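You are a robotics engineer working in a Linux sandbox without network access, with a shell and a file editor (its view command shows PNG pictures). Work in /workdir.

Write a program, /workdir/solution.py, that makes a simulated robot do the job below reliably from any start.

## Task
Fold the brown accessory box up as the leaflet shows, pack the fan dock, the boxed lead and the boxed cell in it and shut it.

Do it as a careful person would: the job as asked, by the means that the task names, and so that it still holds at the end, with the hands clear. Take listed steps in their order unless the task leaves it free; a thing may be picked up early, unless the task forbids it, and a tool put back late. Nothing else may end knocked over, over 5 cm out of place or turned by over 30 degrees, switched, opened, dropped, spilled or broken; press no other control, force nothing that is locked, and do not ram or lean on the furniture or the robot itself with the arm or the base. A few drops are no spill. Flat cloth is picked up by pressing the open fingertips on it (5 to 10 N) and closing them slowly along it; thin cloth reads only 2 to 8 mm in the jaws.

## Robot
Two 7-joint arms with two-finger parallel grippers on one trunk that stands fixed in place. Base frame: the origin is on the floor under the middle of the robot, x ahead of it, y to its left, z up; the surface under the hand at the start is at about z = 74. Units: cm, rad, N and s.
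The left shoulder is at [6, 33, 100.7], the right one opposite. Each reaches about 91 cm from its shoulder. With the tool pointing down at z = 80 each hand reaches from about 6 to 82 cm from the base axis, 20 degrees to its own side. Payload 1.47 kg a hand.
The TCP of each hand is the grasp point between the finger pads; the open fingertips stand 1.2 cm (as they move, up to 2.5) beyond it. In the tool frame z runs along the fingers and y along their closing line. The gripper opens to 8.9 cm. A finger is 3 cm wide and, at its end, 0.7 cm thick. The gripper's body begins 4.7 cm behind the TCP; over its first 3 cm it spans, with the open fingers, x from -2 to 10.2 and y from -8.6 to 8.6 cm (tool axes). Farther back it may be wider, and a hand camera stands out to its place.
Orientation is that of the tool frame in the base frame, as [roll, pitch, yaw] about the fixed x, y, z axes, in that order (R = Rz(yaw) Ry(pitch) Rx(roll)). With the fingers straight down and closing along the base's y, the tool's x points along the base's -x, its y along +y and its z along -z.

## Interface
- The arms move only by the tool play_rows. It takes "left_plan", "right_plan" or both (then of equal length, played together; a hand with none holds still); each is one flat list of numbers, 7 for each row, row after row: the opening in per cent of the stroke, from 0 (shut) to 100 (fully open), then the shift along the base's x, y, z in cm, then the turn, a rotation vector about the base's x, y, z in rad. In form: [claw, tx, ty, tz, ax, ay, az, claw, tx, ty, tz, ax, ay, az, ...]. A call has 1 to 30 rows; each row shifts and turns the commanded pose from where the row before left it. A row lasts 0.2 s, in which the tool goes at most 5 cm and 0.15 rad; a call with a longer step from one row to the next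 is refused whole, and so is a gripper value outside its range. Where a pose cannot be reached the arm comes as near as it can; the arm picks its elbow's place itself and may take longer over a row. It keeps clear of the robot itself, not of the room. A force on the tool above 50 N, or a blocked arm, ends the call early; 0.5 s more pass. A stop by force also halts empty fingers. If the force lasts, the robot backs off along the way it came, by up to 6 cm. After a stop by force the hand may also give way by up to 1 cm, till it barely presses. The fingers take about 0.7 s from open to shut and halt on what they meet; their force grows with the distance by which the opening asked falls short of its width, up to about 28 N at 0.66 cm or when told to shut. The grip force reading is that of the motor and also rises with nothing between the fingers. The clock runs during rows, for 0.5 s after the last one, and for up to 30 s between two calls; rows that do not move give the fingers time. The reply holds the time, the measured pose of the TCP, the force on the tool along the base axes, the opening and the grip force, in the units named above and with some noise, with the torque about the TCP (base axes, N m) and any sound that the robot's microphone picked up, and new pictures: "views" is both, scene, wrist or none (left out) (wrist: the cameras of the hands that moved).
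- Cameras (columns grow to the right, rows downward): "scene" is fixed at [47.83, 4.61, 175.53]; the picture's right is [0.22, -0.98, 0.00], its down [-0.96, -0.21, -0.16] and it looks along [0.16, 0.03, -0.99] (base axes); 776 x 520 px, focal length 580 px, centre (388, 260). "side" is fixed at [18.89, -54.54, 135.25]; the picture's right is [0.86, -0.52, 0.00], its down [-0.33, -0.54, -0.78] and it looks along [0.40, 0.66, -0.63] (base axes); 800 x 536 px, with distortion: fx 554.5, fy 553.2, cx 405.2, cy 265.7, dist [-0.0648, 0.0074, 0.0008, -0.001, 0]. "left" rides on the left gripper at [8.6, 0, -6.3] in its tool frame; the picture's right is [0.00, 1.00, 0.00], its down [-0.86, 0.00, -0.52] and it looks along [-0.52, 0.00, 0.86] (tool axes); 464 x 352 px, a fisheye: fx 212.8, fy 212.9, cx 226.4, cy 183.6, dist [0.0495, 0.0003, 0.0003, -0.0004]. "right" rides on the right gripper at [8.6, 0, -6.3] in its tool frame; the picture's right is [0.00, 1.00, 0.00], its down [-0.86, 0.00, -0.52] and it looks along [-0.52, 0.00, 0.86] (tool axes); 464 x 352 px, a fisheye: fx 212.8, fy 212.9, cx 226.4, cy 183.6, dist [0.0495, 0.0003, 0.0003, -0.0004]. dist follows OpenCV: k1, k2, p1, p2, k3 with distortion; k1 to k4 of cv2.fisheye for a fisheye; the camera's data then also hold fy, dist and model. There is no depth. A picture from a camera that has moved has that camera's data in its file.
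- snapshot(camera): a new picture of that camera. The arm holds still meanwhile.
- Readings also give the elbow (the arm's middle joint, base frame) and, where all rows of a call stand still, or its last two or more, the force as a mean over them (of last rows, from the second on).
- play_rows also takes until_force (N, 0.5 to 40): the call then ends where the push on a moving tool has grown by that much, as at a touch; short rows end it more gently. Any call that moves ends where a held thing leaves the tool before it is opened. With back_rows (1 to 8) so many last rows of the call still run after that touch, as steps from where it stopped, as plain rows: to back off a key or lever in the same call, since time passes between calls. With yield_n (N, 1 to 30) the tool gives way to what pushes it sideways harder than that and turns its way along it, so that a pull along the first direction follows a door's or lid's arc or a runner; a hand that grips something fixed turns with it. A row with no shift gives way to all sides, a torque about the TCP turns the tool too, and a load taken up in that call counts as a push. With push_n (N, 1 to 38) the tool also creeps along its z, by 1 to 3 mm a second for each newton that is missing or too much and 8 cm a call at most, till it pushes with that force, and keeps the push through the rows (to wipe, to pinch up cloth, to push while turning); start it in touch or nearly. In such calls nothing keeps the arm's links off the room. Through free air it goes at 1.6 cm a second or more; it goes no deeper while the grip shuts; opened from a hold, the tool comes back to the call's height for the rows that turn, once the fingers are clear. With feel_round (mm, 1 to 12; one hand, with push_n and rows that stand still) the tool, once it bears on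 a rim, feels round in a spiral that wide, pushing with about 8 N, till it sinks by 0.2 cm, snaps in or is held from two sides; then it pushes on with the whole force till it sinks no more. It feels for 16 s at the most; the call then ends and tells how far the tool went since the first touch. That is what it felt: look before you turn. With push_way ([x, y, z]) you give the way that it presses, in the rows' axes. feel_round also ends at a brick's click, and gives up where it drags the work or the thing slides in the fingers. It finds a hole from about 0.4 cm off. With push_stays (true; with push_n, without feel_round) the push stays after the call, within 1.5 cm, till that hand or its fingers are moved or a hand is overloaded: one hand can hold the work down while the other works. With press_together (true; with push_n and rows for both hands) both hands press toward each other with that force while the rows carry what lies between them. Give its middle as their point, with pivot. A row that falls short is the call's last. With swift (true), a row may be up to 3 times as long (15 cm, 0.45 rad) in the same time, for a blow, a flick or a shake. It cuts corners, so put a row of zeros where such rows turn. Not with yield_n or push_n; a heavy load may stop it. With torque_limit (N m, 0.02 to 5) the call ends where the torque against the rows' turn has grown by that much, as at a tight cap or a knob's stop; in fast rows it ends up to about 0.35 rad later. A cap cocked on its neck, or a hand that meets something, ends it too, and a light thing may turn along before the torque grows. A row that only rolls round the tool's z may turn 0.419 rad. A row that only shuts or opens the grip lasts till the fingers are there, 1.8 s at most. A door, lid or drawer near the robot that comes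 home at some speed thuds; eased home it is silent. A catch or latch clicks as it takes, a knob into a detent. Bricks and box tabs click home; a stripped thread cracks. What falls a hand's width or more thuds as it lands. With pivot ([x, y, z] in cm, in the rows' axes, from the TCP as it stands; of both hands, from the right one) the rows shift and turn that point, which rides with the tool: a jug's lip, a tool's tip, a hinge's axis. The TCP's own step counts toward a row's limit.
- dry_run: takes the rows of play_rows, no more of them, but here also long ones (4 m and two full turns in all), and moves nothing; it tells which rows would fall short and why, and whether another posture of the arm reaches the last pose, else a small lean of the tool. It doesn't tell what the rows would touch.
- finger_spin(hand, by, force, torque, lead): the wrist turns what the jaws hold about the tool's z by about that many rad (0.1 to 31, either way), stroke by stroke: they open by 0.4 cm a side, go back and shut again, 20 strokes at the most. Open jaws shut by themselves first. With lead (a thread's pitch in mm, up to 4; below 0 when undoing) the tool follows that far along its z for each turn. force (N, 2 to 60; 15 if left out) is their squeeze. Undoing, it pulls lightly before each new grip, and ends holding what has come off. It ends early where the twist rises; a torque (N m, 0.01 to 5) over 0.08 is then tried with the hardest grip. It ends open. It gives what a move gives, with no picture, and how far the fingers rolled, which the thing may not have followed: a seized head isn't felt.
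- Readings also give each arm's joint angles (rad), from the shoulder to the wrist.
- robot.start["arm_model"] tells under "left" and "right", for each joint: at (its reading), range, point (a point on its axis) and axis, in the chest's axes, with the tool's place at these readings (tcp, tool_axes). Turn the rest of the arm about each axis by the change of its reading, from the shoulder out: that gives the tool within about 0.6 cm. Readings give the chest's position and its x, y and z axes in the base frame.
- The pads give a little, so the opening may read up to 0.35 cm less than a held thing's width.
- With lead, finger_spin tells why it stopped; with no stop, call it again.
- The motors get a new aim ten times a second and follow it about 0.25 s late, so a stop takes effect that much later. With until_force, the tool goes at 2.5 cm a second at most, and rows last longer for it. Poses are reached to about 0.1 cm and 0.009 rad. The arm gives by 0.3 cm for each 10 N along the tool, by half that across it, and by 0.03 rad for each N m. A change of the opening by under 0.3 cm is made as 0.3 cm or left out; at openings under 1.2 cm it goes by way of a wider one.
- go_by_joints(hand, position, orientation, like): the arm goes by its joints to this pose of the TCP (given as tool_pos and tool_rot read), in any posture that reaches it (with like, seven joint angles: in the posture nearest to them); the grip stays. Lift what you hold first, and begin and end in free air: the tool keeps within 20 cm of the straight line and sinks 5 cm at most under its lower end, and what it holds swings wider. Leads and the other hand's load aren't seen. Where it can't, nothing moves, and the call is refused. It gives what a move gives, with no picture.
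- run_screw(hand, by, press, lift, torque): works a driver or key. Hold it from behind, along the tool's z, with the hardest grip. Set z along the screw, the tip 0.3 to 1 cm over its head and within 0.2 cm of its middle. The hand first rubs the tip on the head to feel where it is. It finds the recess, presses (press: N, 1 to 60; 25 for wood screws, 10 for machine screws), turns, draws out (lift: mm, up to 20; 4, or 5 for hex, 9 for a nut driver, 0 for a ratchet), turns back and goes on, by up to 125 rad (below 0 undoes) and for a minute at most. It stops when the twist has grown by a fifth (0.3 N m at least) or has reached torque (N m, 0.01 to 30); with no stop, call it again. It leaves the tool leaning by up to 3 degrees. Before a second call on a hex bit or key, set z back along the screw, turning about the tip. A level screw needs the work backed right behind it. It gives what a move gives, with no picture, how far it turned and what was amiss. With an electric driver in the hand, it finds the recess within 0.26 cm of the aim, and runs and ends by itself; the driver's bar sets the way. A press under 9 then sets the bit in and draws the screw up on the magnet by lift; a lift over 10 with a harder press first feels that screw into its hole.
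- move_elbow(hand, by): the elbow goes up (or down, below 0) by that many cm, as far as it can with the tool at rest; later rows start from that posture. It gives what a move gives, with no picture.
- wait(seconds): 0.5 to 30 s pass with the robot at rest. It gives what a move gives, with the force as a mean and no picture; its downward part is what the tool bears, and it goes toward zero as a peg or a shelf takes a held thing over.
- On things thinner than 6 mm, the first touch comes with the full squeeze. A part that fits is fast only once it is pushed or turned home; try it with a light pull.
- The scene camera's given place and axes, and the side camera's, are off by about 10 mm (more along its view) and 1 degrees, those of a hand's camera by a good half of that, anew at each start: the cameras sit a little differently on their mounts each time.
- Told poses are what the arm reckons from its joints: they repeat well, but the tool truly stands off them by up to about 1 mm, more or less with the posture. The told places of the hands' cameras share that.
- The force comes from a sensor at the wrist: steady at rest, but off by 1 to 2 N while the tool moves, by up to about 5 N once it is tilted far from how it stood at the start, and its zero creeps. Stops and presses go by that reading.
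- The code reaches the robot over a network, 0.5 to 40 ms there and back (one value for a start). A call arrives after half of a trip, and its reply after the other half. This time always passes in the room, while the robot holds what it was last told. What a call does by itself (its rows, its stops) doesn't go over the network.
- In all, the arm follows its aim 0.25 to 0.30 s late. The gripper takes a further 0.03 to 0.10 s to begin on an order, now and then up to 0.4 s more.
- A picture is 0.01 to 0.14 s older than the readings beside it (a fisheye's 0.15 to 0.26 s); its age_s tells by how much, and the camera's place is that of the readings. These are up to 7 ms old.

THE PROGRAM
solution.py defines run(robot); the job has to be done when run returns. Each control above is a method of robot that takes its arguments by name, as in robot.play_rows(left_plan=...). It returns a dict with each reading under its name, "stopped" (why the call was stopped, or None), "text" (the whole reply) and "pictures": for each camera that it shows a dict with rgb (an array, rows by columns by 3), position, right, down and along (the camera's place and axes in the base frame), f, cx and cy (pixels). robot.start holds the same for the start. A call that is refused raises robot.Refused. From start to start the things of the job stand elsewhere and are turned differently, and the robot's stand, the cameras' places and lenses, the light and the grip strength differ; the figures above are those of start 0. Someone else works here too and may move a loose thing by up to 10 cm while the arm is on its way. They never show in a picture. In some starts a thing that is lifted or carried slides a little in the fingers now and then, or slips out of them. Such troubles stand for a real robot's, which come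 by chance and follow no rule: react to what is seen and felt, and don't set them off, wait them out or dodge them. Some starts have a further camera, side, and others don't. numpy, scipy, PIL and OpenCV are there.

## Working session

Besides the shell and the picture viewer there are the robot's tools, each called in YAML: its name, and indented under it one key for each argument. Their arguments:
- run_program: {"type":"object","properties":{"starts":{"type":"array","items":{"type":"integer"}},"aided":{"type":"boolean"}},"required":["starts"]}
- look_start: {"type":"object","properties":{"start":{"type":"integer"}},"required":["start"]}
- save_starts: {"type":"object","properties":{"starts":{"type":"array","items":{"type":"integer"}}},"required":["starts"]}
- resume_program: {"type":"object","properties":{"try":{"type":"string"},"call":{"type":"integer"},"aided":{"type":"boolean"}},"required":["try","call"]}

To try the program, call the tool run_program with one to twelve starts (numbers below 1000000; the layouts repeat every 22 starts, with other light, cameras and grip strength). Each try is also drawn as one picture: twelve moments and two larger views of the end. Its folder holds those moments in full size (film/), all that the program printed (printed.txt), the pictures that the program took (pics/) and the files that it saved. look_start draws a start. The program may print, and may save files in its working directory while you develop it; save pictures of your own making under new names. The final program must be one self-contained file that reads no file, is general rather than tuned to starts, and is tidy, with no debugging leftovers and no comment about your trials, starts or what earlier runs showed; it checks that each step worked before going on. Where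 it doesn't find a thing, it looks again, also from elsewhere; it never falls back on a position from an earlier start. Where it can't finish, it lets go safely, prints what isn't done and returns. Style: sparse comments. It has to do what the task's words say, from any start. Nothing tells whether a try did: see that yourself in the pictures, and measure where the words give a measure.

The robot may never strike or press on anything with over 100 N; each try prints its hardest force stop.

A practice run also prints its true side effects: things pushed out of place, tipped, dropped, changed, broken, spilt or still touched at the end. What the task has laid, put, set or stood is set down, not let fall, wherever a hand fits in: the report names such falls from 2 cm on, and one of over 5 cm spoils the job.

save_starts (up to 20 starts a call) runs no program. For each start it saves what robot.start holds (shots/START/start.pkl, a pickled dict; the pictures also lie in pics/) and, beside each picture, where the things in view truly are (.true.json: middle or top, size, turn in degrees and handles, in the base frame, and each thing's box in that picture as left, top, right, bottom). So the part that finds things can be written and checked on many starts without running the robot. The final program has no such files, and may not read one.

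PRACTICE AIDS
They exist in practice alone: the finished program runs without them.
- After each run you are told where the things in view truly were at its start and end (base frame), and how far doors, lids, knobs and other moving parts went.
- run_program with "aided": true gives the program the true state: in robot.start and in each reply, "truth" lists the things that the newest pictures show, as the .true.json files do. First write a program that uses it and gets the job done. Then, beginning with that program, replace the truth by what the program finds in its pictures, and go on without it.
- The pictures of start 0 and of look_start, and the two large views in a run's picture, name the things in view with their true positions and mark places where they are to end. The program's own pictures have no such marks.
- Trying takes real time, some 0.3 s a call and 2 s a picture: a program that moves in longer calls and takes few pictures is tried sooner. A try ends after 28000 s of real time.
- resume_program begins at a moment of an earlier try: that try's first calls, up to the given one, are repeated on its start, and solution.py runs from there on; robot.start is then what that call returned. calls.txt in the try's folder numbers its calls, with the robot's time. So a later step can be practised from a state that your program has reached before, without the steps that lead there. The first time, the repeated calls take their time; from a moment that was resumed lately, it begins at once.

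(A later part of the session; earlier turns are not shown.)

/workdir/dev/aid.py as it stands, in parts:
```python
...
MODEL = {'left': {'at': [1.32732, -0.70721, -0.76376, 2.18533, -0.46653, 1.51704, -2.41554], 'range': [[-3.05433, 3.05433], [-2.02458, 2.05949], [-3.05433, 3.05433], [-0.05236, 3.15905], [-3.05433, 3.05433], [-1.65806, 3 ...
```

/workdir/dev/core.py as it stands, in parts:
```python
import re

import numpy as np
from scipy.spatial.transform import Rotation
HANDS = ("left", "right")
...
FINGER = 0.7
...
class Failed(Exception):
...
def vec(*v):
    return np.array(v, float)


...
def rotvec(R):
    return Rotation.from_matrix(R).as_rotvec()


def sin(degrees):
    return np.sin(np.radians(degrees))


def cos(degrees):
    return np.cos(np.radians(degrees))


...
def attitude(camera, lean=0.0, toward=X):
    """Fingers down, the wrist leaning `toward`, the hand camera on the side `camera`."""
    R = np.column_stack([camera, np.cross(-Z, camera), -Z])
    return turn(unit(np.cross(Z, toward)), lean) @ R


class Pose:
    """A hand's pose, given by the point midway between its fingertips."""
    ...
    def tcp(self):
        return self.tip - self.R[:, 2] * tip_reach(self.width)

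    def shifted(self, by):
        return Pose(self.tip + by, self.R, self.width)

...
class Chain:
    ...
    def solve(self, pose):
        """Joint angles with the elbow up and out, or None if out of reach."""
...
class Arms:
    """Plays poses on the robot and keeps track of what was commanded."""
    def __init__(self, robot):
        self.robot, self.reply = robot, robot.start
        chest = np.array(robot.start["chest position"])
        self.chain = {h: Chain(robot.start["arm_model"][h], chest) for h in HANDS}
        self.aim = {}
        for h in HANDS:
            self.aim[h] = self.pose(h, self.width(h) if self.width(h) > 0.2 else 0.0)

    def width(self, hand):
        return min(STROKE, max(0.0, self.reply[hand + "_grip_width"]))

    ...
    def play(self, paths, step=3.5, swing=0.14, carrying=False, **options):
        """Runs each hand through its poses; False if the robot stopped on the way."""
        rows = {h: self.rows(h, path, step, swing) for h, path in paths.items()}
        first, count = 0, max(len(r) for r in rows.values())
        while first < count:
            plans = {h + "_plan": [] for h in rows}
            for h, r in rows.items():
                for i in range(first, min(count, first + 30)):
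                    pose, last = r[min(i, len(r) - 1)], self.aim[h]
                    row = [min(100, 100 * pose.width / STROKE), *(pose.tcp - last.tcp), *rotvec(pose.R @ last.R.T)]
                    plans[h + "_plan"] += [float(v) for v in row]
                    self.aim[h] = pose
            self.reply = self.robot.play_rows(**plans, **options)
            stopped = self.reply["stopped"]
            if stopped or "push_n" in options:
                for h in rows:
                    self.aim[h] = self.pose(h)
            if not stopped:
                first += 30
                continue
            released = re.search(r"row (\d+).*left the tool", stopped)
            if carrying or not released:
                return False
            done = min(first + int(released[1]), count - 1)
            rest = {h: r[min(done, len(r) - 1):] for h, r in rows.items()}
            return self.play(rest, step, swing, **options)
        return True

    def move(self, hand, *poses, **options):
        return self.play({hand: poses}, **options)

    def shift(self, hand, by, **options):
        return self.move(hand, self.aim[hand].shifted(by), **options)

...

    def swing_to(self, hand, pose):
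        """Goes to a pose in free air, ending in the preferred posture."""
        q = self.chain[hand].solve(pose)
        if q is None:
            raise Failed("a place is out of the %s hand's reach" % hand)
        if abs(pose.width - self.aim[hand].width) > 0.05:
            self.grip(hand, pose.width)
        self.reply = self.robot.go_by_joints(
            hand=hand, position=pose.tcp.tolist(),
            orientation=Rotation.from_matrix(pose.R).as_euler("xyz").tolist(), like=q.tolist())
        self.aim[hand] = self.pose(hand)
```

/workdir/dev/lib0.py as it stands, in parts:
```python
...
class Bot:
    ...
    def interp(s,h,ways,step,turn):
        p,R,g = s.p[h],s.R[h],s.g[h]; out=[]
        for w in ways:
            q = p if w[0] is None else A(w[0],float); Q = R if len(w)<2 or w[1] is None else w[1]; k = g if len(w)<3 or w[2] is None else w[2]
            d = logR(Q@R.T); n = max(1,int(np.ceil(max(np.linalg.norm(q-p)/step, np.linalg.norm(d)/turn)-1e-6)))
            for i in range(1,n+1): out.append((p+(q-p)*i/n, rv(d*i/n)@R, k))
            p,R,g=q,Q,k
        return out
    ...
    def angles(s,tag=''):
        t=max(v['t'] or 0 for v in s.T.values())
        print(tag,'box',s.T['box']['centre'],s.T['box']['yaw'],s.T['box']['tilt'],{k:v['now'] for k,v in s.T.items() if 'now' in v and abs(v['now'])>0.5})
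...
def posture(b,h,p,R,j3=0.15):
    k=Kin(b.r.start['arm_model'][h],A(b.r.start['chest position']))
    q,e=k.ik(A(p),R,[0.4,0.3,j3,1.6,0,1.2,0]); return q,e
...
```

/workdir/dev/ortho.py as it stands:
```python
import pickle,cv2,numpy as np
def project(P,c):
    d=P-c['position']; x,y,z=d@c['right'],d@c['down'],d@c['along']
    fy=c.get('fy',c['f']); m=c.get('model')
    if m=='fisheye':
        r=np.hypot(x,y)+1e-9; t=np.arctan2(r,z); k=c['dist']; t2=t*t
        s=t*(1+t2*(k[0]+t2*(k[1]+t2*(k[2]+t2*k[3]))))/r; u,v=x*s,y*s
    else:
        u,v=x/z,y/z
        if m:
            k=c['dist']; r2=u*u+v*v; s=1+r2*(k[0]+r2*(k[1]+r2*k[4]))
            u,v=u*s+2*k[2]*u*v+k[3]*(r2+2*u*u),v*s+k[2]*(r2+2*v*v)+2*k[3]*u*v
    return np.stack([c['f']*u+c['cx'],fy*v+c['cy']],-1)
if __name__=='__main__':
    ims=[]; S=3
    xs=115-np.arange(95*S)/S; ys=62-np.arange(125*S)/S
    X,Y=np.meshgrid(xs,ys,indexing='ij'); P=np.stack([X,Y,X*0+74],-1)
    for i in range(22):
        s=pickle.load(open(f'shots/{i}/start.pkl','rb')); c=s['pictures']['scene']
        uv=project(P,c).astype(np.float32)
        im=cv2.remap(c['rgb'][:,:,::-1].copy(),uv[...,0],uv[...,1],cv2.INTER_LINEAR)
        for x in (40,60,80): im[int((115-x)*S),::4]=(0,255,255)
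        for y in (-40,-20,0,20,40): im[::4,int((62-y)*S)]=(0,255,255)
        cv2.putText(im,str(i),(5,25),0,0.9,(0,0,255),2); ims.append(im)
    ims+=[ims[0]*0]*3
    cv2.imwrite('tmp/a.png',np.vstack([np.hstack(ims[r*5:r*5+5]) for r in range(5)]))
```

```bash
cd /workdir && cp dev/fold.py dev/fold_old.py && cp dev/aid.py dev/aid_old.py && python3 - <<'EOF'
s=open('dev/core.py').read()
s=s.replace('''        self.robot, self.reply = robot, robot.start
''','''        self.robot, self.reply, self.clicks = robot, robot.start, 0
''')
s=s.replace('''            self.reply = self.robot.play_rows(**plans, **options)
''','''            self.reply = self.robot.play_rows(**plans, **options)
            self.clicks += sum(line.count("click") for line in self.reply["text"].split("\\n") if line.startswith("heard"))
''')
s=s.replace('''    def swing_to(self, hand, pose):
        """Goes to a pose in free air, ending in the preferred posture."""
        q = self.chain[hand].solve(pose)
        if q is None:
            raise Failed("a place is out of the %s hand's reach" % hand)
        if abs(pose.width - self.aim[hand].width) > 0.05:
            self.grip(hand, pose.width)
        self.reply = self.robot.go_by_joints(
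            hand=hand, position=pose.tcp.tolist(),
            orientation=Rotation.from_matrix(pose.R).as_euler("xyz").tolist(), like=q.tolist())
        self.aim[hand] = self.pose(hand)
''','''    def wait(self, seconds):
        self.reply = self.robot.wait(seconds=seconds)

    def reaches(self, hand, *poses):
        for pose in poses:
            q = self.chain[hand].solve(pose)
            if q is None or abs(q[6]) > 2.9:
                return False
        return True

    def swing_to(self, hand, pose):
        """Goes to a pose in free air, ending in the preferred posture."""
        q = self.chain[hand].solve(pose)
        if q is None:
            raise Failed("a place is out of the %s hand's reach" % hand)
        if abs(pose.width - self.aim[hand].width) > 0.05:
            self.grip(hand, pose.width)
        try:
            self.reply = self.robot.go_by_joints(
                hand=hand, position=pose.tcp.tolist(),
                orientation=Rotation.from_matrix(pose.R).as_euler("xyz").tolist(), like=q.tolist())
            self.aim[hand] = self.pose(hand)
        except self.robot.Refused:
            self.move(hand, pose, until_force=25)
        now = self.pose(hand)
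        if np.linalg.norm(now.tip - pose.tip) > 1.5 or np.linalg.norm(rotvec(now.R @ pose.R.T)) > 0.1:
            raise Failed("the %s hand did not get to its place" % hand)
''')
open('dev/core.py','w').write(s)
EOF
cat > dev/shape.py <<'EOF'


# The blank, in cm. x runs across the box, y toward its front wall.
CARD = 0.3
SIDE_X, WALL = 9.65, 4.9
FRONT_Y, BACK_Y = 8.15, -8.15
EAR_Y, EAR = 7.75, 5.5
ROLL_TOP, INNER = 0.72, 4.6
LID, FLAP = 15.3, 4.0
WING_X, WING = 9.2, 3.8
FLAP_Y = BACK_Y - WALL - LID
NEAR, FAR = -1, 1


class Frame:
    """The box's axes; `side` is 1 if the front wall is worked on from the left, else -1."""

    def __init__(self, origin, heading, side):
        self.origin, self.heading, self.side = np.array(origin, float), heading, side
        self.y = vec(cos(heading), sin(heading), 0)
        self.x = np.cross(self.y, Z) * side
        self.axes = np.column_stack([self.x, self.y, Z])

    def at(self, x, y, z=0.0):
        return self.origin + self.axes @ vec(x, y, z)

    def local(self, point):
        return (point - self.origin) @ self.axes

    def moved(self, by, degrees=0.0):
        return Frame(self.origin + by, self.heading + degrees, self.side)
EOF
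cat > dev/fold.py <<'EOF'


Panel = namedtuple("Panel", "name x y out length camera")


class Job:
    def __init__(self, robot):
        self.arms = Arms(robot)
        self.table = 74.0
        self.box, self.angles, self.holding = None, {}, {}

    @property
    def front(self):
        return HANDS[self.box.side < 0]

    @property
    def back(self):
        return HANDS[self.box.side > 0]

    def outward(self, hand):
        return self.box.y if hand == self.front else -self.box.y

    def rise(self, hand, height=14.0):
        self.holding.pop(hand, None)
        aim = self.arms.aim[hand]
        if aim.tip[2] < self.table + height - 0.5:
            self.arms.shift(hand, Z * (self.table + height - aim.tip[2]))

    def travel(self, hand, pose, height=14.0):
        """Goes over everything to a point straight above the pose."""
        self.rise(hand, height)
        self.arms.swing_to(hand, pose.shifted(Z * max(0, self.table + height - pose.tip[2])))

    def park(self, hand):
        side = Y if hand == "left" else -Y
        self.travel(hand, Pose(vec(42, 0, self.table + 22) + 36 * side, attitude(side)), 22)

    def press(self, hand, pose, force):
        """Comes down on the box and keeps pressing it onto the table."""
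        self.travel(hand, pose)
        self.arms.move(hand, pose.shifted(5 * Z))
        if not self.arms.move(hand, pose.shifted(0.6 * Z), until_force=12):
            self.rise(hand)
            return False
        self.arms.move(hand, *[pose] * 7, push_n=force, push_stays=True, push_way=[0, 0, -1])
        return True

    def hold(self, hand, x, y, z=CARD, force=30.0):
        """Makes sure that the hand pins the box at this place of it."""
        for _ in range(4):
            if self.holding.get(hand) == (x, y):
                if np.linalg.norm((self.box.local(self.arms.pose(hand).tip) - (x, y, 0))[:2]) < (0.5 if z > 1 else 1.5):
                    return
            for lean in (20, 28, 36):
                pose = Pose(self.box.at(x, y, z + 1.5 * sin(lean) * (z < 1) + 0.3), attitude(self.outward(hand), lean, self.outward(hand)))
                if self.arms.reaches(hand, pose, pose.shifted(14 * Z)):
                    break
            if self.press(hand, pose, force):
                self.holding[hand] = (x, y)
            self.locate()
        raise Failed("the box could not be held down")

    def finger(self, panel, d, z):
        """An upright finger whose inner face is d outside the panel's crease."""
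        box = self.box
        return Pose(box.at(panel.x, panel.y, z) + box.axes @ panel.out * (d + FINGER), attitude(box.axes @ panel.camera))

    def prise(self, hand, panel, push, angle=58.0):
        """Lifts a flat panel by the friction of a fingertip on its edge."""
        arms, length, out = self.arms, panel.length, self.box.axes @ panel.out

        def felt():
            tip = arms.pose(hand).tip - self.finger(panel, 0, 0).tip
            force = arms.force(hand) - free
            return tip @ out, tip[2], force @ out, force[2]

        for gap in (1.2, 0.35):
            arms.move(hand, self.finger(panel, length + gap, 3.0))
            if not arms.move(hand, self.finger(panel, length + gap, 0.7), until_force=10):
                return False
            free = arms.force(hand)
            on_table = not arms.move(hand, self.finger(panel, length + gap, -0.5), step=0.12, until_force=4)
            if on_table:
                break
        floor = felt()[1] if on_table else -0.2
        log("   floor %.2f" % floor, on_table)
        if floor > 0.22:
            return False
        d, z = length - 0.3, floor - 0.2
        arms.move(hand, self.finger(panel, length + gap - 0.1, z))
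        for _ in range(6):
            arms.move(hand, self.finger(panel, d, z), step=0.35)
            edge, height, against, up = felt()
            log("   push %.2f %.2f  edge %.2f h %.2f F %.1f up %.1f" % (d, z, edge - length, height, against, up))
            missing = push + 0.3 * up * on_table - against
            if missing < 1.5 and (up > 1.5 or not on_table):
                break
            d -= np.clip(missing / 13, 0, 0.6)
            z -= np.clip((4 - up) / 25, -0.15, 0.2) * on_table
        path = []
        for a in np.arange(0.0, angle + 0.1, 12.5 / length):
            r = edge - (edge - d) * np.interp(a, [20, 60], [1, 0.6])
            lift = np.interp(a * length, [0, 30], [z - floor, 0.15])
            path.append(self.finger(panel, edge - length + (r - edge + length) * cos(a), floor + r * sin(a) + lift * cos(a)))
        arms.move(hand, *path)
        loaded = felt()[2] > 2.5
        log("   top", np.array(felt()))
        high = (length + 0.6) * sin(angle)
        arms.move(hand, self.finger(panel, (length + 0.8) * cos(angle), high), self.finger(panel, length + 1.5, high), step=1.2)
        return loaded

    def sweep(self, hand, panel, angle, dwell=0.0, inset=(0.5, 0.35, 0.9), below=(0.4, 0.55, 0.0)):
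        """Takes a raised panel on with the face of an upright finger and bends it over to the angle."""
        arms, length = self.arms, panel.length
        arms.move(hand, self.finger(panel, length + 1.5, 0.3))
        path = []
        for a in np.append(np.arange(10.0, angle, 5.0), angle):
            r = length - np.interp(a, [20, 60, 90], inset)
            z = r * sin(a) - np.interp(a, [20, 60, 90], below) + CARD * max(0, -cos(a))
            path.append(self.finger(panel, r * cos(a) + CARD / 2 * sin(a), max(0.3, z)))
        arms.move(hand, *path, step=0.45)
        if dwell:
            arms.wait(dwell)
        log("   swept", arms.force(hand), end="")
        note("swept")
        back = [self.finger(panel, (length + 0.8) * cos(a), (length + 0.8) * sin(a)) for a in np.arange(min(angle, 140), 89, -12.0)]
        back = back or [self.finger(panel, length, path[-1].tip[2] - self.table)]
        arms.move(hand, *back, self.finger(panel, length + 1.5, length + 2), step=1.5)

    def look_at(self, hand, panel):
        self.travel(hand, self.finger(panel, panel.length + 1.2, 0))
        self.locate(panel.name)
        return self.angles[panel.name]

    def bend(self, hand, panel, holder, pin, push, angle, rest):
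        """Folds a panel up and over until it stays at `rest` degrees or more."""
        for attempt in range(5):
            self.hold(holder, *pin)
            now = self.look_at(hand, panel)
            if now >= rest:
                return
            self.hold(holder, *pin)
            if now > 15 or self.prise(hand, panel, push + attempt):
                self.sweep(hand, panel, angle, 8 + 10 * attempt if now > 15 else 8)
        if self.look_at(hand, panel) < rest - 8:
            raise Failed("the %s does not stay up" % panel.name)

    def raise_side(self, sign):
        panel = Panel(named("side", sign), sign * SIDE_X, 2.0, sign * X, WALL, Y)
        self.bend(self.front, panel, self.back, (-3.0 * sign, -2.0), 15, 140, 66)

    def slide(self, goal):
        """Draws the blank along the table by its raised side."""
        arms, hand = self.arms, self.front
        self.park(self.back)

        def grip(box, z, width):
            return Pose(box.at(-SIDE_X - 0.1 * width, 0, z), attitude(box.y), width)

        for _ in range(4):
            self.travel(hand, grip(self.box, 0, 5))
            self.locate()
            box = self.box
            way, spin = goal.origin - box.origin, (goal.heading - box.heading + 180) % 360 - 180
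            if np.linalg.norm(way) < 1.0 and abs(spin) < 3:
                return
            arms.move(hand, grip(box, 6.5, 5))
            if not arms.move(hand, grip(box, 2.4, 5), until_force=8):
                continue
            arms.move(hand, grip(box, 2.4, 0), grip(box, 2.4, 0), step=0.3)
            arms.move(hand, *[grip(box.moved(way * k, spin * k), 2.4, 0) for k in np.linspace(0.1, 1, 10)], step=1.0, swing=0.05)
            arms.move(hand, grip(goal, 2.4, 5), grip(goal, 2.4, 5))
        raise Failed("the blank could not be drawn into reach")

    def fold_ear(self, hand, sign, end, angle, dwell=3):
        """Turns an ear in about its upright crease."""
        arms = self.arms

        def behind(a, away=0.0):
            along, normal = vec(-sign * sin(a), end * cos(a), 0), vec(sign * cos(a), end * sin(a), 0)
            corner = vec(1.0, 1.5, 0) * np.clip(4 * normal, -1, 1)
            p = vec(sign * (SIDE_X + away), end * EAR_Y, 1.6) + 3.8 * along + CARD / 2 * normal + corner
            return Pose(self.box.at(*p), attitude(end * self.box.y))

        self.travel(hand, behind(0, 3), 10)
        self.locate()
        arms.move(hand, behind(0, 3).shifted(4.5 * Z))
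        if not arms.move(hand, behind(0, 3), until_force=8):
            raise Failed("no room beside an ear")
        free = arms.force(hand)
        arms.move(hand, *[behind(a) for a in np.append(np.arange(0, angle, 7.5), angle)], step=0.8)
        arms.wait(dwell)
        log("   ear", arms.force(hand) - free, end="")
        note("ear held")
        arms.move(hand, *[behind(a) for a in np.arange(angle - 15, 44, -15)], step=2)
        self.rise(hand, 10)

    def fold_ears(self):
        self.park(self.back)
        self.hold(self.front, 0, 2, force=15)
        for sign in (FAR, NEAR):
            self.fold_ear(self.back, sign, -1, 166, 6)
        self.park(self.front)
        self.hold(self.back, 0, -3.5)
        for sign in (FAR, NEAR):
            self.fold_ear(self.front, sign, 1, 142)

    def astride(self, inner, outer):
        """The jaws across the front wall, their pads' ends at these (distance inside the crease, height)."""
        box = self.box
        inner, outer = (box.at(0, FRONT_Y - s, z) for s, z in (inner, outer))
        lean = np.degrees(np.arctan2((inner - outer)[2], (outer - inner) @ box.y))
        return Pose((inner + outer) / 2, attitude(box.x, lean, box.y), np.linalg.norm(inner - outer))

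    def roll_front(self):
        arms, hand = self.arms, self.front
        strip = Panel("wall top", 0, FRONT_Y + WALL, Y, ROLL_TOP + INNER, X)
        self.hold(self.back, 0, -3.5)
        self.look_at(hand, strip)
        self.prise(hand, strip, 16, 60)
        note("released")
        self.sweep(hand, strip, 160, 3, (0.8, 0.8, 1.5), (1.0, 1.2, 0.0))
        note("creased")
        wall = Panel("front wall", 0, FRONT_Y, Y, WALL + 0.7, X)
        self.prise(hand, wall, 16, 60)
        note("released")
        self.sweep(hand, wall._replace(length=WALL + 0.3), 88, 0, (0.9, 0.35, 0.9), (0.0, 0.6, 0.0))
        note("front up")
        self.look_at(hand, wall)
        self.tuck()

    def tuck(self):
        arms, hand = self.arms, self.front

        def backing(s, z):
            return self.astride((s + 8.8 * cos(48), z + 8.8 * sin(48)), (s, z))

        arms.move(hand, backing(-8, 6), backing(-5.5, 2.6))
        arms.move(hand, backing(-2.6, 2.6), backing(-1.4, 3.5), backing(0.05, 3.8), step=0.5)
        note("backed", [self.back])
        for s, z, outer in [(3.7, 8.7, 3.8), (3.7, 6.8, 3.8), (4.1, 5.2, 3.7), (4.1, 4.3, 3.5), (3.8, 3.45, 3.2), (3.3, 2.7, 2.7), (2.7, 2.0, 2.0)]:
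            arms.move(hand, self.astride((s, z), (0.05, outer)), step=0.4, swing=0.07)
            log(s, z, arms.width(hand), arms.force(hand), end="")
            note("roll", [self.back])
        arms.clicks = 0
        for s, z in [(2.8, 1.2), (2.3, 1.1), (1.7, 1.35), (1.1, 1.75), (0.8, 1.9), (0.5, 1.4), (0.5, 1.0)]:
            arms.move(hand, self.astride((s, z), (0, z)), step=0.2)
            log(s, z, arms.width(hand), arms.force(hand), end="")
            note("lock", [self.back])
            if arms.clicks >= 2:
                break
        else:
            raise Failed("the inner wall's tabs did not click into their slots")
        arms.grip(hand, 3.0)
        self.rise(hand)

    def crease_lid(self):
        self.park(self.back)
        pin = (0, -15.5, CARD, 30)
        for sign in (FAR, NEAR):
            self.bend(self.back, Panel(named("wing", sign), sign * WING_X, -22.0, sign * X, WING, -Y), self.front, pin, 17, 172, 92)
        self.bend(self.back, Panel("flap", 0, FLAP_Y, -Y, FLAP, X), self.front, pin, 18, 145, 70)

    def hold_roll(self):
        self.hold(self.front, 0, FRONT_Y + 0.05, WALL + 0.35, 20)

    def behind_lid(self, y, z):
        """A leaning finger with the lower edge of its tip at this place."""
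        box = self.box
        return Pose(box.at(0, y, z) - FINGER * sin(45) * (box.y + Z), attitude(box.x, 45, -box.y))

    def on_lid(self, rise, r=9.3):
        """The leaning finger on the lid, which stands `rise` degrees above shut."""
        off = CARD / 2 + 2 * FINGER * sin(max(0, 45 - rise))
        return self.behind_lid(BACK_Y + r * cos(rise) - off * sin(rise), 5.1 + r * sin(rise) + off * cos(rise))

    def push_lid_up(self, start):
        """Slides the leaning finger under the lid and brings the back wall upright."""
        reach = WALL + LID
        path = [self.behind_lid(BACK_Y - reach * cos(a) + 1.8, reach * sin(a) - 1.8) for a in (15, 30) if a > start]
        path += [self.behind_lid(BACK_Y - (reach - d) * cos(a) - CARD / 2 * sin(a), (reach - d) * sin(a))
                 for a, d in ((45, 2.5), (60, 3), (75, 4.5), (90, 6)) if a > start]
        return self.arms.move(self.back, *path, self.on_lid(72), step=1.2, until_force=15)

    def raise_lid(self):
        arms, hand = self.arms, self.back

        def on_flap(a, width, depth=1.2):
            box = self.box
            along, normal = -box.y * cos(a) + Z * sin(a), box.y * sin(a) + Z * cos(a)
            return Pose(box.at(0, BACK_Y, CARD / 2) + along * (WALL + LID + 0.15) + normal * depth, attitude(box.x, a - 5, box.y), width)

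        self.rise(self.front)
        self.travel(hand, on_flap(0, 3.5))
        self.hold_roll()
        arms.move(hand, on_flap(0, 3.5, 5))
        arms.move(hand, on_flap(0, 3.5), until_force=8)
        arms.move(hand, on_flap(0, 0), on_flap(0, 0))
        arms.move(hand, *[on_flap(a, 0) for a in range(5, 56, 5)], step=1.2)
        note("lifted")
        arms.move(hand, *[on_flap(a, 0) for a in range(50, 19, -5)], step=1.2)
        arms.move(hand, on_flap(20, 4), on_flap(20, 4, 5))
        note("released")
        self.travel(hand, self.behind_lid(FLAP_Y - 3.6, 1.3))
        arms.move(hand, self.behind_lid(FLAP_Y - 3.6, 1.3))
        arms.move(hand, self.behind_lid(FLAP_Y + 1.9, 1.3), step=1)
        self.push_lid_up(0)
        note("lid up")
        arms.wait(15)
        arms.move(hand, self.on_lid(90), self.behind_lid(-14, 14), self.behind_lid(-24, 14), step=1.5)
        note("lid free")

    def shut(self):
        arms, hand = self.arms, self.back

        def guide(y, z):
            box = self.box
            return Pose(box.at(0, y + 1.5 * cos(20), z - 1.5 * sin(20)), attitude(box.y, 20, box.y))

        self.hold_roll()
        self.travel(hand, self.behind_lid(-28, 12), 26)
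        arms.move(hand, self.behind_lid(-28, 12))
        self.push_lid_up(45)
        note("up")
        arms.move(hand, *[self.on_lid(e) for e in (60, 50, 40, 33)], step=0.8, until_force=15)
        note("half")
        self.holding.pop(self.front)
        arms.move(self.front, guide(6.8, 7.0), guide(9.8, 7.2), step=1)
        arms.move(hand, self.on_lid(26), self.on_lid(19), step=0.8, until_force=15)
        note("ajar")
        arms.move(self.front, guide(6.5, 7.2), step=0.5)
        arms.move(hand, self.on_lid(12), step=0.8, until_force=15)
        note("guided")
        arms.move(self.front, guide(9, 7.2), guide(14, 12), step=1)
        arms.move(hand, *[self.on_lid(e) for e in (6, 0, -3)], step=0.5, until_force=15)
        arms.wait(15)
        arms.shift(hand, 3 * Z, step=0.5)
        self.rise(hand)
        note("shut", ["left", "right", "scene"])


def named(part, sign):
    return ("near " if sign < 0 else "far ") + part
EOF
sed -i 's/^import re$/import re\nfrom collections import namedtuple/' dev/core.py
python3 - <<'EOF'
old=open('/workdir/dev/aid_old.py').read()
model=old[old.index('MODEL = '):]
open('/workdir/dev/aid.py','w').write('''

import pickle
np.set_printoptions(precision=2, suppress=True, linewidth=200)
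TRUE = {}
SHORT = {"right side": "nS", "left side": "fS", "right front ear": "nFE", "left front ear": "fFE", "right back ear": "nBE", "left back ear": "fBE",
         "front wall": "FW", "wall top": "WT", "inner wall": "IW", "back wall": "BW", "lid": "LID", "lid flap": "FL", "right lid wing": "nW", "left lid wing": "fW"}
ROBOT = [None]
LAST = {}
LOOKS = []


def log(*a, **k):
    print(*a, **k)


def truth(cams=None, pics=None):
    seen = {}
    for c in cams or HANDS:
        r = ROBOT[0].snapshot(camera=c)
        if pics is not None:
            pics.update(r["pictures"])
        for t in r.get("truth") or []:
            seen[t["name"].replace("brown accessory box", "").strip() or "box"] = t
    TRUE.update(seen)
    return seen


def show(tag, s):
    b = s.get("box")
    ch = []
    for k, v in SHORT.items():
        if k in s and abs(s[k]["now"] - LAST.get(k, 0)) > 1.5:
            LAST[k] = s[k]["now"]
            ch.append("%s=%.0f" % (v, s[k]["now"]))
    pos = b and "%.1f %.1f %.0f t%.0f" % (*b["centre"][:2], b["yaw"], b["tilt"])
    print(" [%s #%d]" % (tag, ROBOT[0].n), pos if pos != LAST.get("pos") else "", " ".join(ch))
    LAST["pos"] = pos


def note(tag, cams=None):
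    show(tag, truth(cams))


def true_name(name, side):
    name = name.replace("near", "right" if side > 0 else "left").replace("far", "left" if side > 0 else "right")
    return name.replace("wing", "lid wing").replace("flap", "lid flap")


NAMES = [named(p, s) for p in ("side", "front ear", "back ear", "wing") for s in (-1, 1)] + ["front wall", "wall top", "inner wall", "back wall", "lid", "flap"]


def true_frame(s, side=None):
    b = s["box"]
    heading = b["yaw"] + 270.0
    if "right side" in s and "left side" in s:
        d = np.array(s["left side"]["pivot"]) - s["right side"]["pivot"]
        h = np.degrees(np.arctan2(d[1], d[0])) + 90
        heading += np.clip((h - heading + 180) % 360 - 180, -0.5, 0.5)
    heading = (heading + 180) % 360 - 180
    return Frame([b["centre"][0], b["centre"][1], 74.0], heading, side or (1 if heading > 0 else -1))


class Aided(Job):
    def locate(self, *names):
        pics = {}
        s = truth(None, pics)
        if "box" not in s:
            s.update(truth(["scene"]))
        self.box = true_frame(s, self.box and self.box.side)
        self.angles = {n: TRUE.get(true_name(n, self.box.side), {"now": 0})["now"] for n in NAMES}
        show("look", s)
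        for p in pics.values():
            p["rgb"] = cv2.imencode(".png", p["rgb"])[1]
        pickle.dump(dict(pics=pics, truth=dict(TRUE), names=names, angles=self.angles, box=(self.box.origin, self.box.heading, self.box.side),
                         tips={h: (self.arms.pose(h).tcp, self.arms.pose(h).R, self.arms.width(h)) for h in HANDS}), open("look_%03d.pkl" % ROBOT[0].n, "wb"))


class Spy:
    def __init__(self, robot):
        self.r = robot
        self.n = 0
        self.start = robot.start
        self.Refused = robot.Refused
        if "arm_model" not in self.start:
            self.start["arm_model"] = MODEL

    def __getattr__(self, name):
        def call(**kw):
            self.n += 1
            try:
                rep = getattr(self.r, name)(**kw)
            except self.r.Refused as e:
                print("REFUSED", name, str(e)[:200])
                raise
            x = [l for l in rep["text"].split("\\n") if not l.startswith(("left", "right", "chest", "t:", "stops so far")) and "as much as was asked" not in l and "left the tool" not in l]
            if x and name != "snapshot":
                print("NOTE", self.n, name, [l[:150] for l in x])
            return rep
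        return call


def begin(robot, cls=None):
    robot = ROBOT[0] = Spy(robot)
    job = (cls or Aided)(robot)
    job.locate()
    return job


EDGES = {(61.3,2.9):42.5,(60.5,-5.6):38,(57.3,18.5):37,(51.0,7.8):31.5,(59.5,2.6):35.5,(59.8,-8.0):39.5,(52.9,2.4):36,(65.7,1.2):41.5,(62.6,-5.9):42,(57.1,-2.6):39,(53.2,15.7):35.5,
 (51.3,11.1):31.5,(62.7,8.6):40,(52.4,8.8):39,(59.5,16.0):37.5,(50.4,3.4):28.5,(61.2,18.3):43,(56.8,-7.0):37.5,(58.1,-4.8):36.5,(46.9,7.2):31,(67.4,7.9):44.5,(56.7,4.8):38}
'''+model)
EOF
sed -i 's/^import numpy as np$/import cv2\nimport numpy as np/' dev/core.py
cat > dev/mk.sh <<'EOF'
#!/bin/bash
cd /workdir; cat dev/core.py dev/shape.py dev/fold.py dev/aid.py "$1" > solution.py; python3 -c "import ast;ast.parse(open('solution.py').read())"
EOF
cat > dev/m1.py <<'EOF'
def run(robot):
    j=begin(robot)
    edge=EDGES[min(EDGES,key=lambda k:np.hypot(*(j.box.origin[:2]-k)))]
    try:
        j.park('left'); j.park('right'); j.locate()
        j.raise_side(NEAR)
        x=max(48,edge+17) if edge<=37 else max(52,edge+11)
        j.slide(Frame([x,6*j.box.side,74],90*j.box.side,j.box.side))
        j.raise_side(FAR)
        j.fold_ears()
        j.roll_front()
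        j.crease_lid()
        j.raise_lid()
        j.shut()
    except Failed as e:
        print("FAILED",e)
EOF
dev/mk.sh dev/m1.py
```

```text
(no output)
```

run_program:
  starts: [4]
  aided: true

```text
start 4: the program ran to its end; ended at 132 s after 67 calls; force stops 0; side effects: none; picture: runs/052_start4/film.png
truly, at the start (base frame, cm): brown accessory box middle [59.5, 2.6, 74.1], turned -165.0 degrees; fan dock middle [51.1, 37.3, 75.0], turned 60.0 degrees; brown accessory box inside top [59.5, 2.5, 74.3], turned -165.0 degrees; boxed lead middle [68.2, 32.4, 74.9], turned -85.0 degrees; boxed cell middle [60.2, -41.0, 75.0], turned 83.0 degrees; brown accessory box right lid wing middle [54.4, -20.6, 74.1], turned to 0.0 degrees (shut 90.0, open 0.0); brown accessory box right back ear middle [50.6, -10.8, 74.1], turned to 0.0 degrees (shut 90.0, open 0.0); brown accessory box lid middle [65.0, -17.3, 74.1], turned to 0.0 degrees (shut 90.0, open 0.0); brown accessory box back wall middle [62.3, -7.6, 74.1], turned to -0.0 degrees (shut 90.0, open 0.0); brown accessory box inner wall middle [55.2, 18.2, 74.1], turned to -0.0 degrees (shut 90.0, open 0.0); brown accessory box right side middle [47.8, -0.6, 74.1], turned to 0.0 degrees (shut 90.0, open 0.0); brown accessory box lid flap middle [67.6, -26.6, 74.1], turned to 0.0 degrees (shut 90.0, open 0.0); brown accessory box wall top middle [55.9, 15.6, 74.1], turned to -0.0 degrees (shut 90.0, open 0.0); brown accessory box right front ear middle [45.0, 9.8, 74.1], turned to -0.0 degrees (shut 90.0, open 0.0); brown accessory box front wall middle [56.7, 12.9, 74.1], turned to -0.0 degrees (shut 90.0, open 0.0); brown accessory box left lid wing middle [75.8, -14.7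, 74.1], turned to 0.0 degrees (shut 90.0, open 0.0)
truly, at the end (base frame, cm): brown accessory box middle [52.4, 6.1, 74.1], turned -180.0 degrees; fan dock middle [51.1, 37.3, 75.0], turned 60.0 degrees; brown accessory box inside top [52.4, 5.9, 74.3], turned -180.0 degrees; boxed lead middle [68.2, 32.4, 74.9], turned -85.0 degrees; boxed cell middle [60.2, -41.0, 75.0], turned 83.0 degrees; brown accessory box right side middle [42.4, 6.1, 76.6], turned to 80.6 degrees (shut 90.0, open 0.0); brown accessory box right back ear middle [42.4, -4.5, 76.6], turned to -0.9 degrees (shut 90.0, open 0.0); brown accessory box back wall middle [52.5, -4.5, 74.2], turned to 0.0 degrees (shut 90.0, open 0.0); brown accessory box left side middle [64.6, 6.1, 74.2], turned to 0.1 degrees (shut 90.0, open 0.0); brown accessory box lid middle [52.5, -14.6, 74.2], turned to -0.0 degrees (shut 90.0, open 0.0); brown accessory box front wall middle [52.4, 16.7, 74.2], turned to 0.1 degrees (shut 90.0, open 0.0); brown accessory box left back ear middle [64.6, -4.5, 74.2], turned to 0.2 degrees (shut 90.0, open 0.0); brown accessory box right front ear middle [42.3, 16.8, 76.6], turned to -0.9 degrees (shut 90.0, open 0.0); brown accessory box right lid wing middle [41.4, -15.0, 74.2], turned to 0.0 degrees (shut 90.0, open 0.0); brown accessory box wall top middle [52.4, 19.5, 74.2], turned to -0.0 degrees (shut 90.0, open 0.0); brown accessory box left front ear middle [64.5, 16.9, 74.2], turned to 0.1 degrees (shut 90.0, open 0.0)
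truly, parts that move: brown accessory box right lid wing turns from 90 (shut) to 0 (open) degrees: 0 at the start, 0 to 0 on the way, 0 at the end; brown accessory box right back ear turns from 90 (shut) to 0 (open) degrees: 0 at the start, -1.8 to 0.2 on the way, -0.9 at the end; brown accessory box lid turns from 90 (shut) to 0 (open) degrees: 0 at the start, -0.2 to 0 on the way, -0 at the end; brown accessory box back wall turns from 90 (shut) to 0 (open) degrees: -0 at the start, -0 to 0.2 on the way, 0 at the end; brown accessory box inner wall turns from 90 (shut) to 0 (open) degrees: -0 at the start, -0 to -0 on the way, -0 at the end; brown accessory box right side turns from 90 (shut) to 0 (open) degrees: 0 at the start, 0 to 135.2 on the way, 80.6 at the end; brown accessory box lid flap turns from 90 (shut) to 0 (open) degrees: 0 at the start, 0 to 0 on the way, 0 at the end; brown accessory box wall top turns from 90 (shut) to 0 (open) degrees: -0 at the start, -0 to -0 on the way, -0 at the end
 [look #2] 59.5 2.6 -165 t0 
 [look #8]  
 [look #14]  
 [look #17] 59.5 2.7 -165 t0 
   floor -0.09 True
   push 4.60 -0.29  edge -0.08 h -0.11 F 3.7 up 4.5
   push 4.00 -0.27  edge -0.15 h -0.13 F 11.9 up 8.0
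   push 3.58 -0.12  edge -0.31 h -0.10 F 14.8 up 7.1
   push 3.40 0.01  edge -0.53 h -0.10 F 13.8 up 3.8
   push 3.22 -0.00  edge -0.58 h -0.10 F 16.3 up 6.0
   top [ 2.87  2.93 16.87  8.  ]
   swept [-0.2  0.1  0.3] [swept #34] 60.1 2.9 -165 t0 nS=17
 [look #39]  
   swept [-3.2 -0.6  1.8] [swept #45] 60.2 2.9 -165 t0 nS=135 nFE=-2 nBE=-2
 [look #50]  nS=81
 [look #56]  
 [look #65] 52.4 6.1 -180 t0 
REFUSED go_by_joints it found no way there; nothing moved
FAILED the right hand did not get to its place
```

```bash
cd /workdir && python3 - <<'EOF'
s=open('dev/fold.py').read()
s=s.replace('''        """Comes down on the box and keeps pressing it onto the table."""
        self.travel(hand, pose)''','''        """Comes down on the box and keeps pressing it onto the table."""
        self.make_way(hand, pose)
        self.travel(hand, pose)''')
s=s.replace('''    def press(self, hand, pose, force):''','''    def make_way(self, hand, pose):
        other = HANDS[hand == "left"]
        if np.linalg.norm((self.arms.aim[other].tip - pose.tip)[:2]) < 24:
            self.park(other)

    def press(self, hand, pose, force):''')
s=s.replace('''push_way=[0, 0, -1])
        return True''','''push_way=[0, 0, -1])
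        log("   hold", self.arms.force(hand), self.box.local(self.arms.pose(hand).tip))
        return True''')
s=s.replace("z=CARD, force=30.0","z=CARD, force=35.0").replace("(0, -15.5, CARD, 30)","(0, -15.5)")
s=s.replace("(-3.0 * sign, -2.0), 15, 140, 66)","(-3.0 * sign, -2.0), 12, 140, 66)")
s=s.replace('''        path = []
        for a in np.arange(0.0, angle + 0.1, 12.5 / length):
            r = edge - (edge - d) * np.interp(a, [20, 60], [1, 0.6])
            lift = np.interp(a * length, [0, 30], [z - floor, 0.15])
            path.append(self.finger(panel, edge - length + (r - edge + length) * cos(a), floor + r * sin(a) + lift * cos(a)))
''','''        self.box = self.box.moved(out * (edge - length))
        path = []
        for a in np.arange(0.0, angle + 0.1, 12.5 / length):
            r = length - (edge - d) * np.interp(a, [20, 60], [1, 0.6])
            lift = np.interp(a * length, [0, 30], [z - floor, 0.15])
            path.append(self.finger(panel, r * cos(a), floor + r * sin(a) + lift * cos(a)))
''')
s=s.replace('''        self.prise(hand, wall, 16, 60)
''','''        box = self.box
        self.prise(hand, wall, 16, 60)
        self.box = box
''')
s=s.replace('''            log("   push %.2f %.2f  edge %.2f h %.2f F %.1f up %.1f" % (d, z, edge - length, height, against, up))
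''','''            log(" (%.2f %.0f %.0f)" % (edge - length, against, up), end="")
''').replace('''log("   floor %.2f" % floor, on_table)''','''log("   floor %.2f" % floor, on_table, end="")''')
open('dev/fold.py','w').write(s)
EOF
dev/mk.sh dev/m1.py
```

```text
(no output)
```

run_program:
  starts: [4]
  aided: true

```text
start 4: the program ran to its end; ended at 359 s after 239 calls; force stops 0; side effects: ac box is still touched; ac box front is still touched; ac box inner is still touched; picture: runs/053_start4/film.png
truly, at the start (base frame, cm): brown accessory box middle [59.5, 2.6, 74.1], turned -165.0 degrees; fan dock middle [51.1, 37.3, 75.0], turned 60.0 degrees; brown accessory box inside top [59.5, 2.5, 74.3], turned -165.0 degrees; boxed lead middle [68.2, 32.4, 74.9], turned -85.0 degrees; boxed cell middle [60.2, -41.0, 75.0], turned 83.0 degrees; brown accessory box right lid wing middle [54.4, -20.6, 74.1], turned to 0.0 degrees (shut 90.0, open 0.0); brown accessory box right back ear middle [50.6, -10.8, 74.1], turned to 0.0 degrees (shut 90.0, open 0.0); brown accessory box lid middle [65.0, -17.3, 74.1], turned to 0.0 degrees (shut 90.0, open 0.0); brown accessory box back wall middle [62.3, -7.6, 74.1], turned to -0.0 degrees (shut 90.0, open 0.0); brown accessory box inner wall middle [55.2, 18.2, 74.1], turned to -0.0 degrees (shut 90.0, open 0.0); brown accessory box right side middle [47.8, -0.6, 74.1], turned to 0.0 degrees (shut 90.0, open 0.0); brown accessory box lid flap middle [67.6, -26.6, 74.1], turned to 0.0 degrees (shut 90.0, open 0.0); brown accessory box wall top middle [55.9, 15.6, 74.1], turned to -0.0 degrees (shut 90.0, open 0.0); brown accessory box right front ear middle [45.0, 9.8, 74.1], turned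 to -0.0 degrees (shut 90.0, open 0.0); brown accessory box front wall middle [56.7, 12.9, 74.1], turned to -0.0 degrees (shut 90.0, open 0.0); brown accessory box left lid wing middle [75.8, -14.7, 74.1], turned to 0.0 degrees (shut 90.0, open 0.0)
truly, at the end (base frame, cm): brown accessory box middle [53.2, 6.6, 74.1], turned -178.0 degrees; fan dock middle [51.1, 37.3, 75.0], turned 60.0 degrees; brown accessory box inside top [53.2, 6.4, 74.3], turned -178.0 degrees; boxed lead middle [68.2, 32.4, 74.9], turned -85.0 degrees; boxed cell middle [60.2, -41.0, 75.0], turned 83.0 degrees; brown accessory box wall top middle [53.0, 14.4, 79.2], turned to 58.0 degrees (shut 90.0, open 0.0); brown accessory box inner wall middle [53.0, 14.1, 77.0], turned to 121.1 degrees (shut 90.0, open 0.0); brown accessory box front wall middle [53.0, 14.7, 76.6], turned to 90.6 degrees (shut 90.0, open 0.0); brown accessory box left front ear middle [59.8, 14.6, 76.7], turned to 90.0 degrees (shut 90.0, open 0.0); brown accessory box back wall middle [53.5, -4.0, 74.2], turned to 0.4 degrees (shut 90.0, open 0.0); brown accessory box right front ear middle [46.1, 14.2, 76.7], turned to 90.0 degrees (shut 90.0, open 0.0); brown accessory box left back ear middle [60.4, -0.9, 76.7], turned to 91.8 degrees (shut 90.0, open 0.0); brown accessory box right back ear middle [46.4, -1.4, 76.7], turned to 91.2 degrees (shut 90.0, open 0.0); brown accessory box left side middle [62.9, 6.9, 76.6], turned to 87.7 degrees (shut 90.0, open 0.0); brown accessory box right side middle [43.4, 6.3, 76.6], turned to 87.7 degrees (shut 90.0, open 0.0); brown accessory box lid middle [53.8, -14.1, 74.2], turned to -0.4 degrees (shut 90.0, open 0.0)
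truly, parts that move: brown accessory box right lid wing turns from 90 (shut) to 0 (open) degrees: 0 at the start, 0 to 0 on the way, 0 at the end; brown accessory box right back ear turns from 90 (shut) to 0 (open) degrees: 0 at the start, -1.6 to 155.3 on the way, 91.2 at the end; brown accessory box lid turns from 90 (shut) to 0 (open) degrees: 0 at the start, -0.4 to 0 on the way, -0.4 at the end; brown accessory box back wall turns from 90 (shut) to 0 (open) degrees: -0 at the start, -0 to 0.4 on the way, 0.4 at the end; brown accessory box inner wall turns from 90 (shut) to 0 (open) degrees: -0 at the start, -0 to 135.8 on the way, 121.1 at the end; brown accessory box right side turns from 90 (shut) to 0 (open) degrees: 0 at the start, 0 to 135.1 on the way, 87.7 at the end; brown accessory box lid flap turns from 90 (shut) to 0 (open) degrees: 0 at the start, 0 to 0 on the way, 0 at the end; brown accessory box wall top turns from 90 (shut) to 0 (open) degrees: -0 at the start, -0 to 58 on the way, 58 at the end
 (-0.15 4 5) (-0.15 13 8) (-0.16 15 7)   top [2.79 3.44 6.05 1.2 ]
   swept [-3.  -0.7  1.8] [swept #45] 60.0 2.9 -165 t0 nS=135 nFE=-2 nBE=-2
 [look #50]  nS=80
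 [look #56]  
 [look #65] 52.5 6.2 -179 t0 
   hold [-13.4 -10.7  35.9] [-2.85 -1.92  0.73]
 [look #74]  
 [look #77]  
   floor -0.15 True (-0.08 5 3) (-0.23 14 0) (-0.20 13 1) (-0.19 12 3)   top [ 2.38  3.56  0.3  -0.1 ]
 [look #91] 52.6 6.3 -179 t0 fS=19
   swept [1.2 0.3 2.6] [swept #97] 52.7 6.4 -179 t0 fS=133
 [look #102]  fS=79
   hold [-5.6  1.5 14.1] [0.02 1.98 0.67]
 [look #110]  
 [look #113]  
   ear [0.2 0.1 0.2] [ear held #119]  fS=71 fBE=156
 [look #124]  fS=70 fBE=92
   ear [0.4 0.3 0.3] [ear held #130] 52.8 6.4 -179 t0 nS=72 nBE=155
   hold [-12.5  -9.4  35.6] [ 0.14 -3.44  0.71]
 [look #141]  nBE=91
 [look #144]  
   ear [-0.4  0.6  0. ] [ear held #150] 52.9 6.5 -179 t0 fS=77 fFE=134
 [look #155]  fFE=76
   ear [0.1 0.5 0.4] [ear held #161] 53.0 6.5 -179 t0 nS=79 nFE=135
 [look #167]  nFE=76
   floor -0.05 True (0.02 7 6) (-0.06 14 3) (-0.10 18 6)   top [2.84 4.26 8.93 7.7 ]
 [released #178]  WT=7 IW=13
   swept [0.9 1.6 2.7] [swept #184] 53.1 6.5 -179 t0 nFE=83 fFE=83 FW=4 WT=29 IW=136
 [creased #187]  nFE=76 fFE=76 WT=15 IW=76
   floor -0.11 True (0.78 16 7) (0.76 17 5)   top [2.61 4.14 1.21 0.3 ]
 [released #197] 53.1 6.6 -179 t0 
   swept [-9.1  5.1 21.6] [swept #201] 53.2 6.5 -179 t0 nFE=100 fFE=106 FW=84 WT=21 IW=73
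 [front up #204] 53.2 6.6 -179 t0 nFE=76 fFE=76 FW=40 WT=16 IW=75
 [look #208]  
 [backed #211]  nS=75 fS=74 nFE=93 fFE=95 FW=85 WT=13 IW=70
3.7 8.7 6.19 [-0.6  3.   0.5] [roll #213]  FW=89 IW=66
3.7 6.8 4.76 [-0.5  3.7  0.7] [roll #215]  fS=76
4.1 5.2 4.37 [-3.6  3.7 10. ] [roll #217]  nS=78 nFE=96 fFE=98 FW=92 WT=9 IW=77
4.1 4.3 4.39 [-6.7  4.3 17. ] [roll #219]  fS=79 IW=83
3.8 3.45 4.29 [-9.2  5.6 23.8] [roll #221]  nS=79 IW=89
3.3 2.7 3.77 [-12.6   7.9  33. ] [roll #223]  fS=81 nFE=94 fFE=95 WT=7 IW=97
2.7 2.0 3.04 [-6.3  7.4 22.5] [roll #225]  nS=84 fS=84 nFE=91 fFE=91 WT=23 IW=108
2.8 1.2 3.07 [-1.1  5.  15.8] [lock #227]  WT=31 IW=111
2.3 1.1 2.6 [ 1.5  4.  10.5] [lock #229]  nS=86 fS=86 nFE=90 fFE=90 FW=90 WT=35 IW=116
1.7 1.35 1.92 [4.1 2.8 4.5] [lock #231]  WT=38 IW=123
1.1 1.75 1.56 [7.  0.1 0.2] [lock #233]  WT=44
0.8 1.9 1.27 [ 7.5 -0.1  0.4] [lock #235] 53.2 6.6 -178 t0 WT=49
0.5 1.4 1.04 [5.  0.4 2. ] [lock #237]  nS=88 fS=88 WT=55
0.5 1.0 0.91 [-0.5  3.2 11.3] [lock #239]  WT=58 IW=121
FAILED the inner wall's tabs did not click into their slots
```

```bash
cd /workdir
cat > dev/m2.py <<'EOF'
def run(robot):
    j=begin(robot); arms=j.arms; box=j.box
    arms.aim[j.front]=arms.pose(j.front,0.5)
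    arms.move(j.front,j.astride((0.5,1.6),(0,1.6)),step=0.3)
    arms.move(j.front,*[j.astride((1.15,1.6),(-0.15,1.6))]*3)
    log(arms.width(j.front),arms.force(j.front),end=''); note('loose')
    j.rise(j.back,9)
    R=attitude(-box.y,40,-box.x)
    p=Pose(box.at(-7.5,7.7,5.6+0.45),R)
    arms.move(j.back,Pose(box.at(-9,0,10),R),p.shifted(2*Z))
    log(box.local(arms.pose(j.back).tip))
    arms.move(j.back,p,until_force=5)
    for f in (10,20,30):
        arms.move(j.back,*[arms.aim[j.back]]*6,push_n=f,push_stays=True,push_way=[0,0,-1])
        log(f,arms.force(j.back),box.local(arms.pose(j.back).tip),arms.width(j.front),arms.force(j.front),end=''); note('press')
        if arms.clicks: break
    arms.move(j.front,*[j.astride((0.75,1.6),(0.25,1.6))]*3)
    log(arms.width(j.front),arms.force(j.front),end=''); note('squeeze')
EOF
dev/mk.sh dev/m2.py
```

```text
(no output)
```

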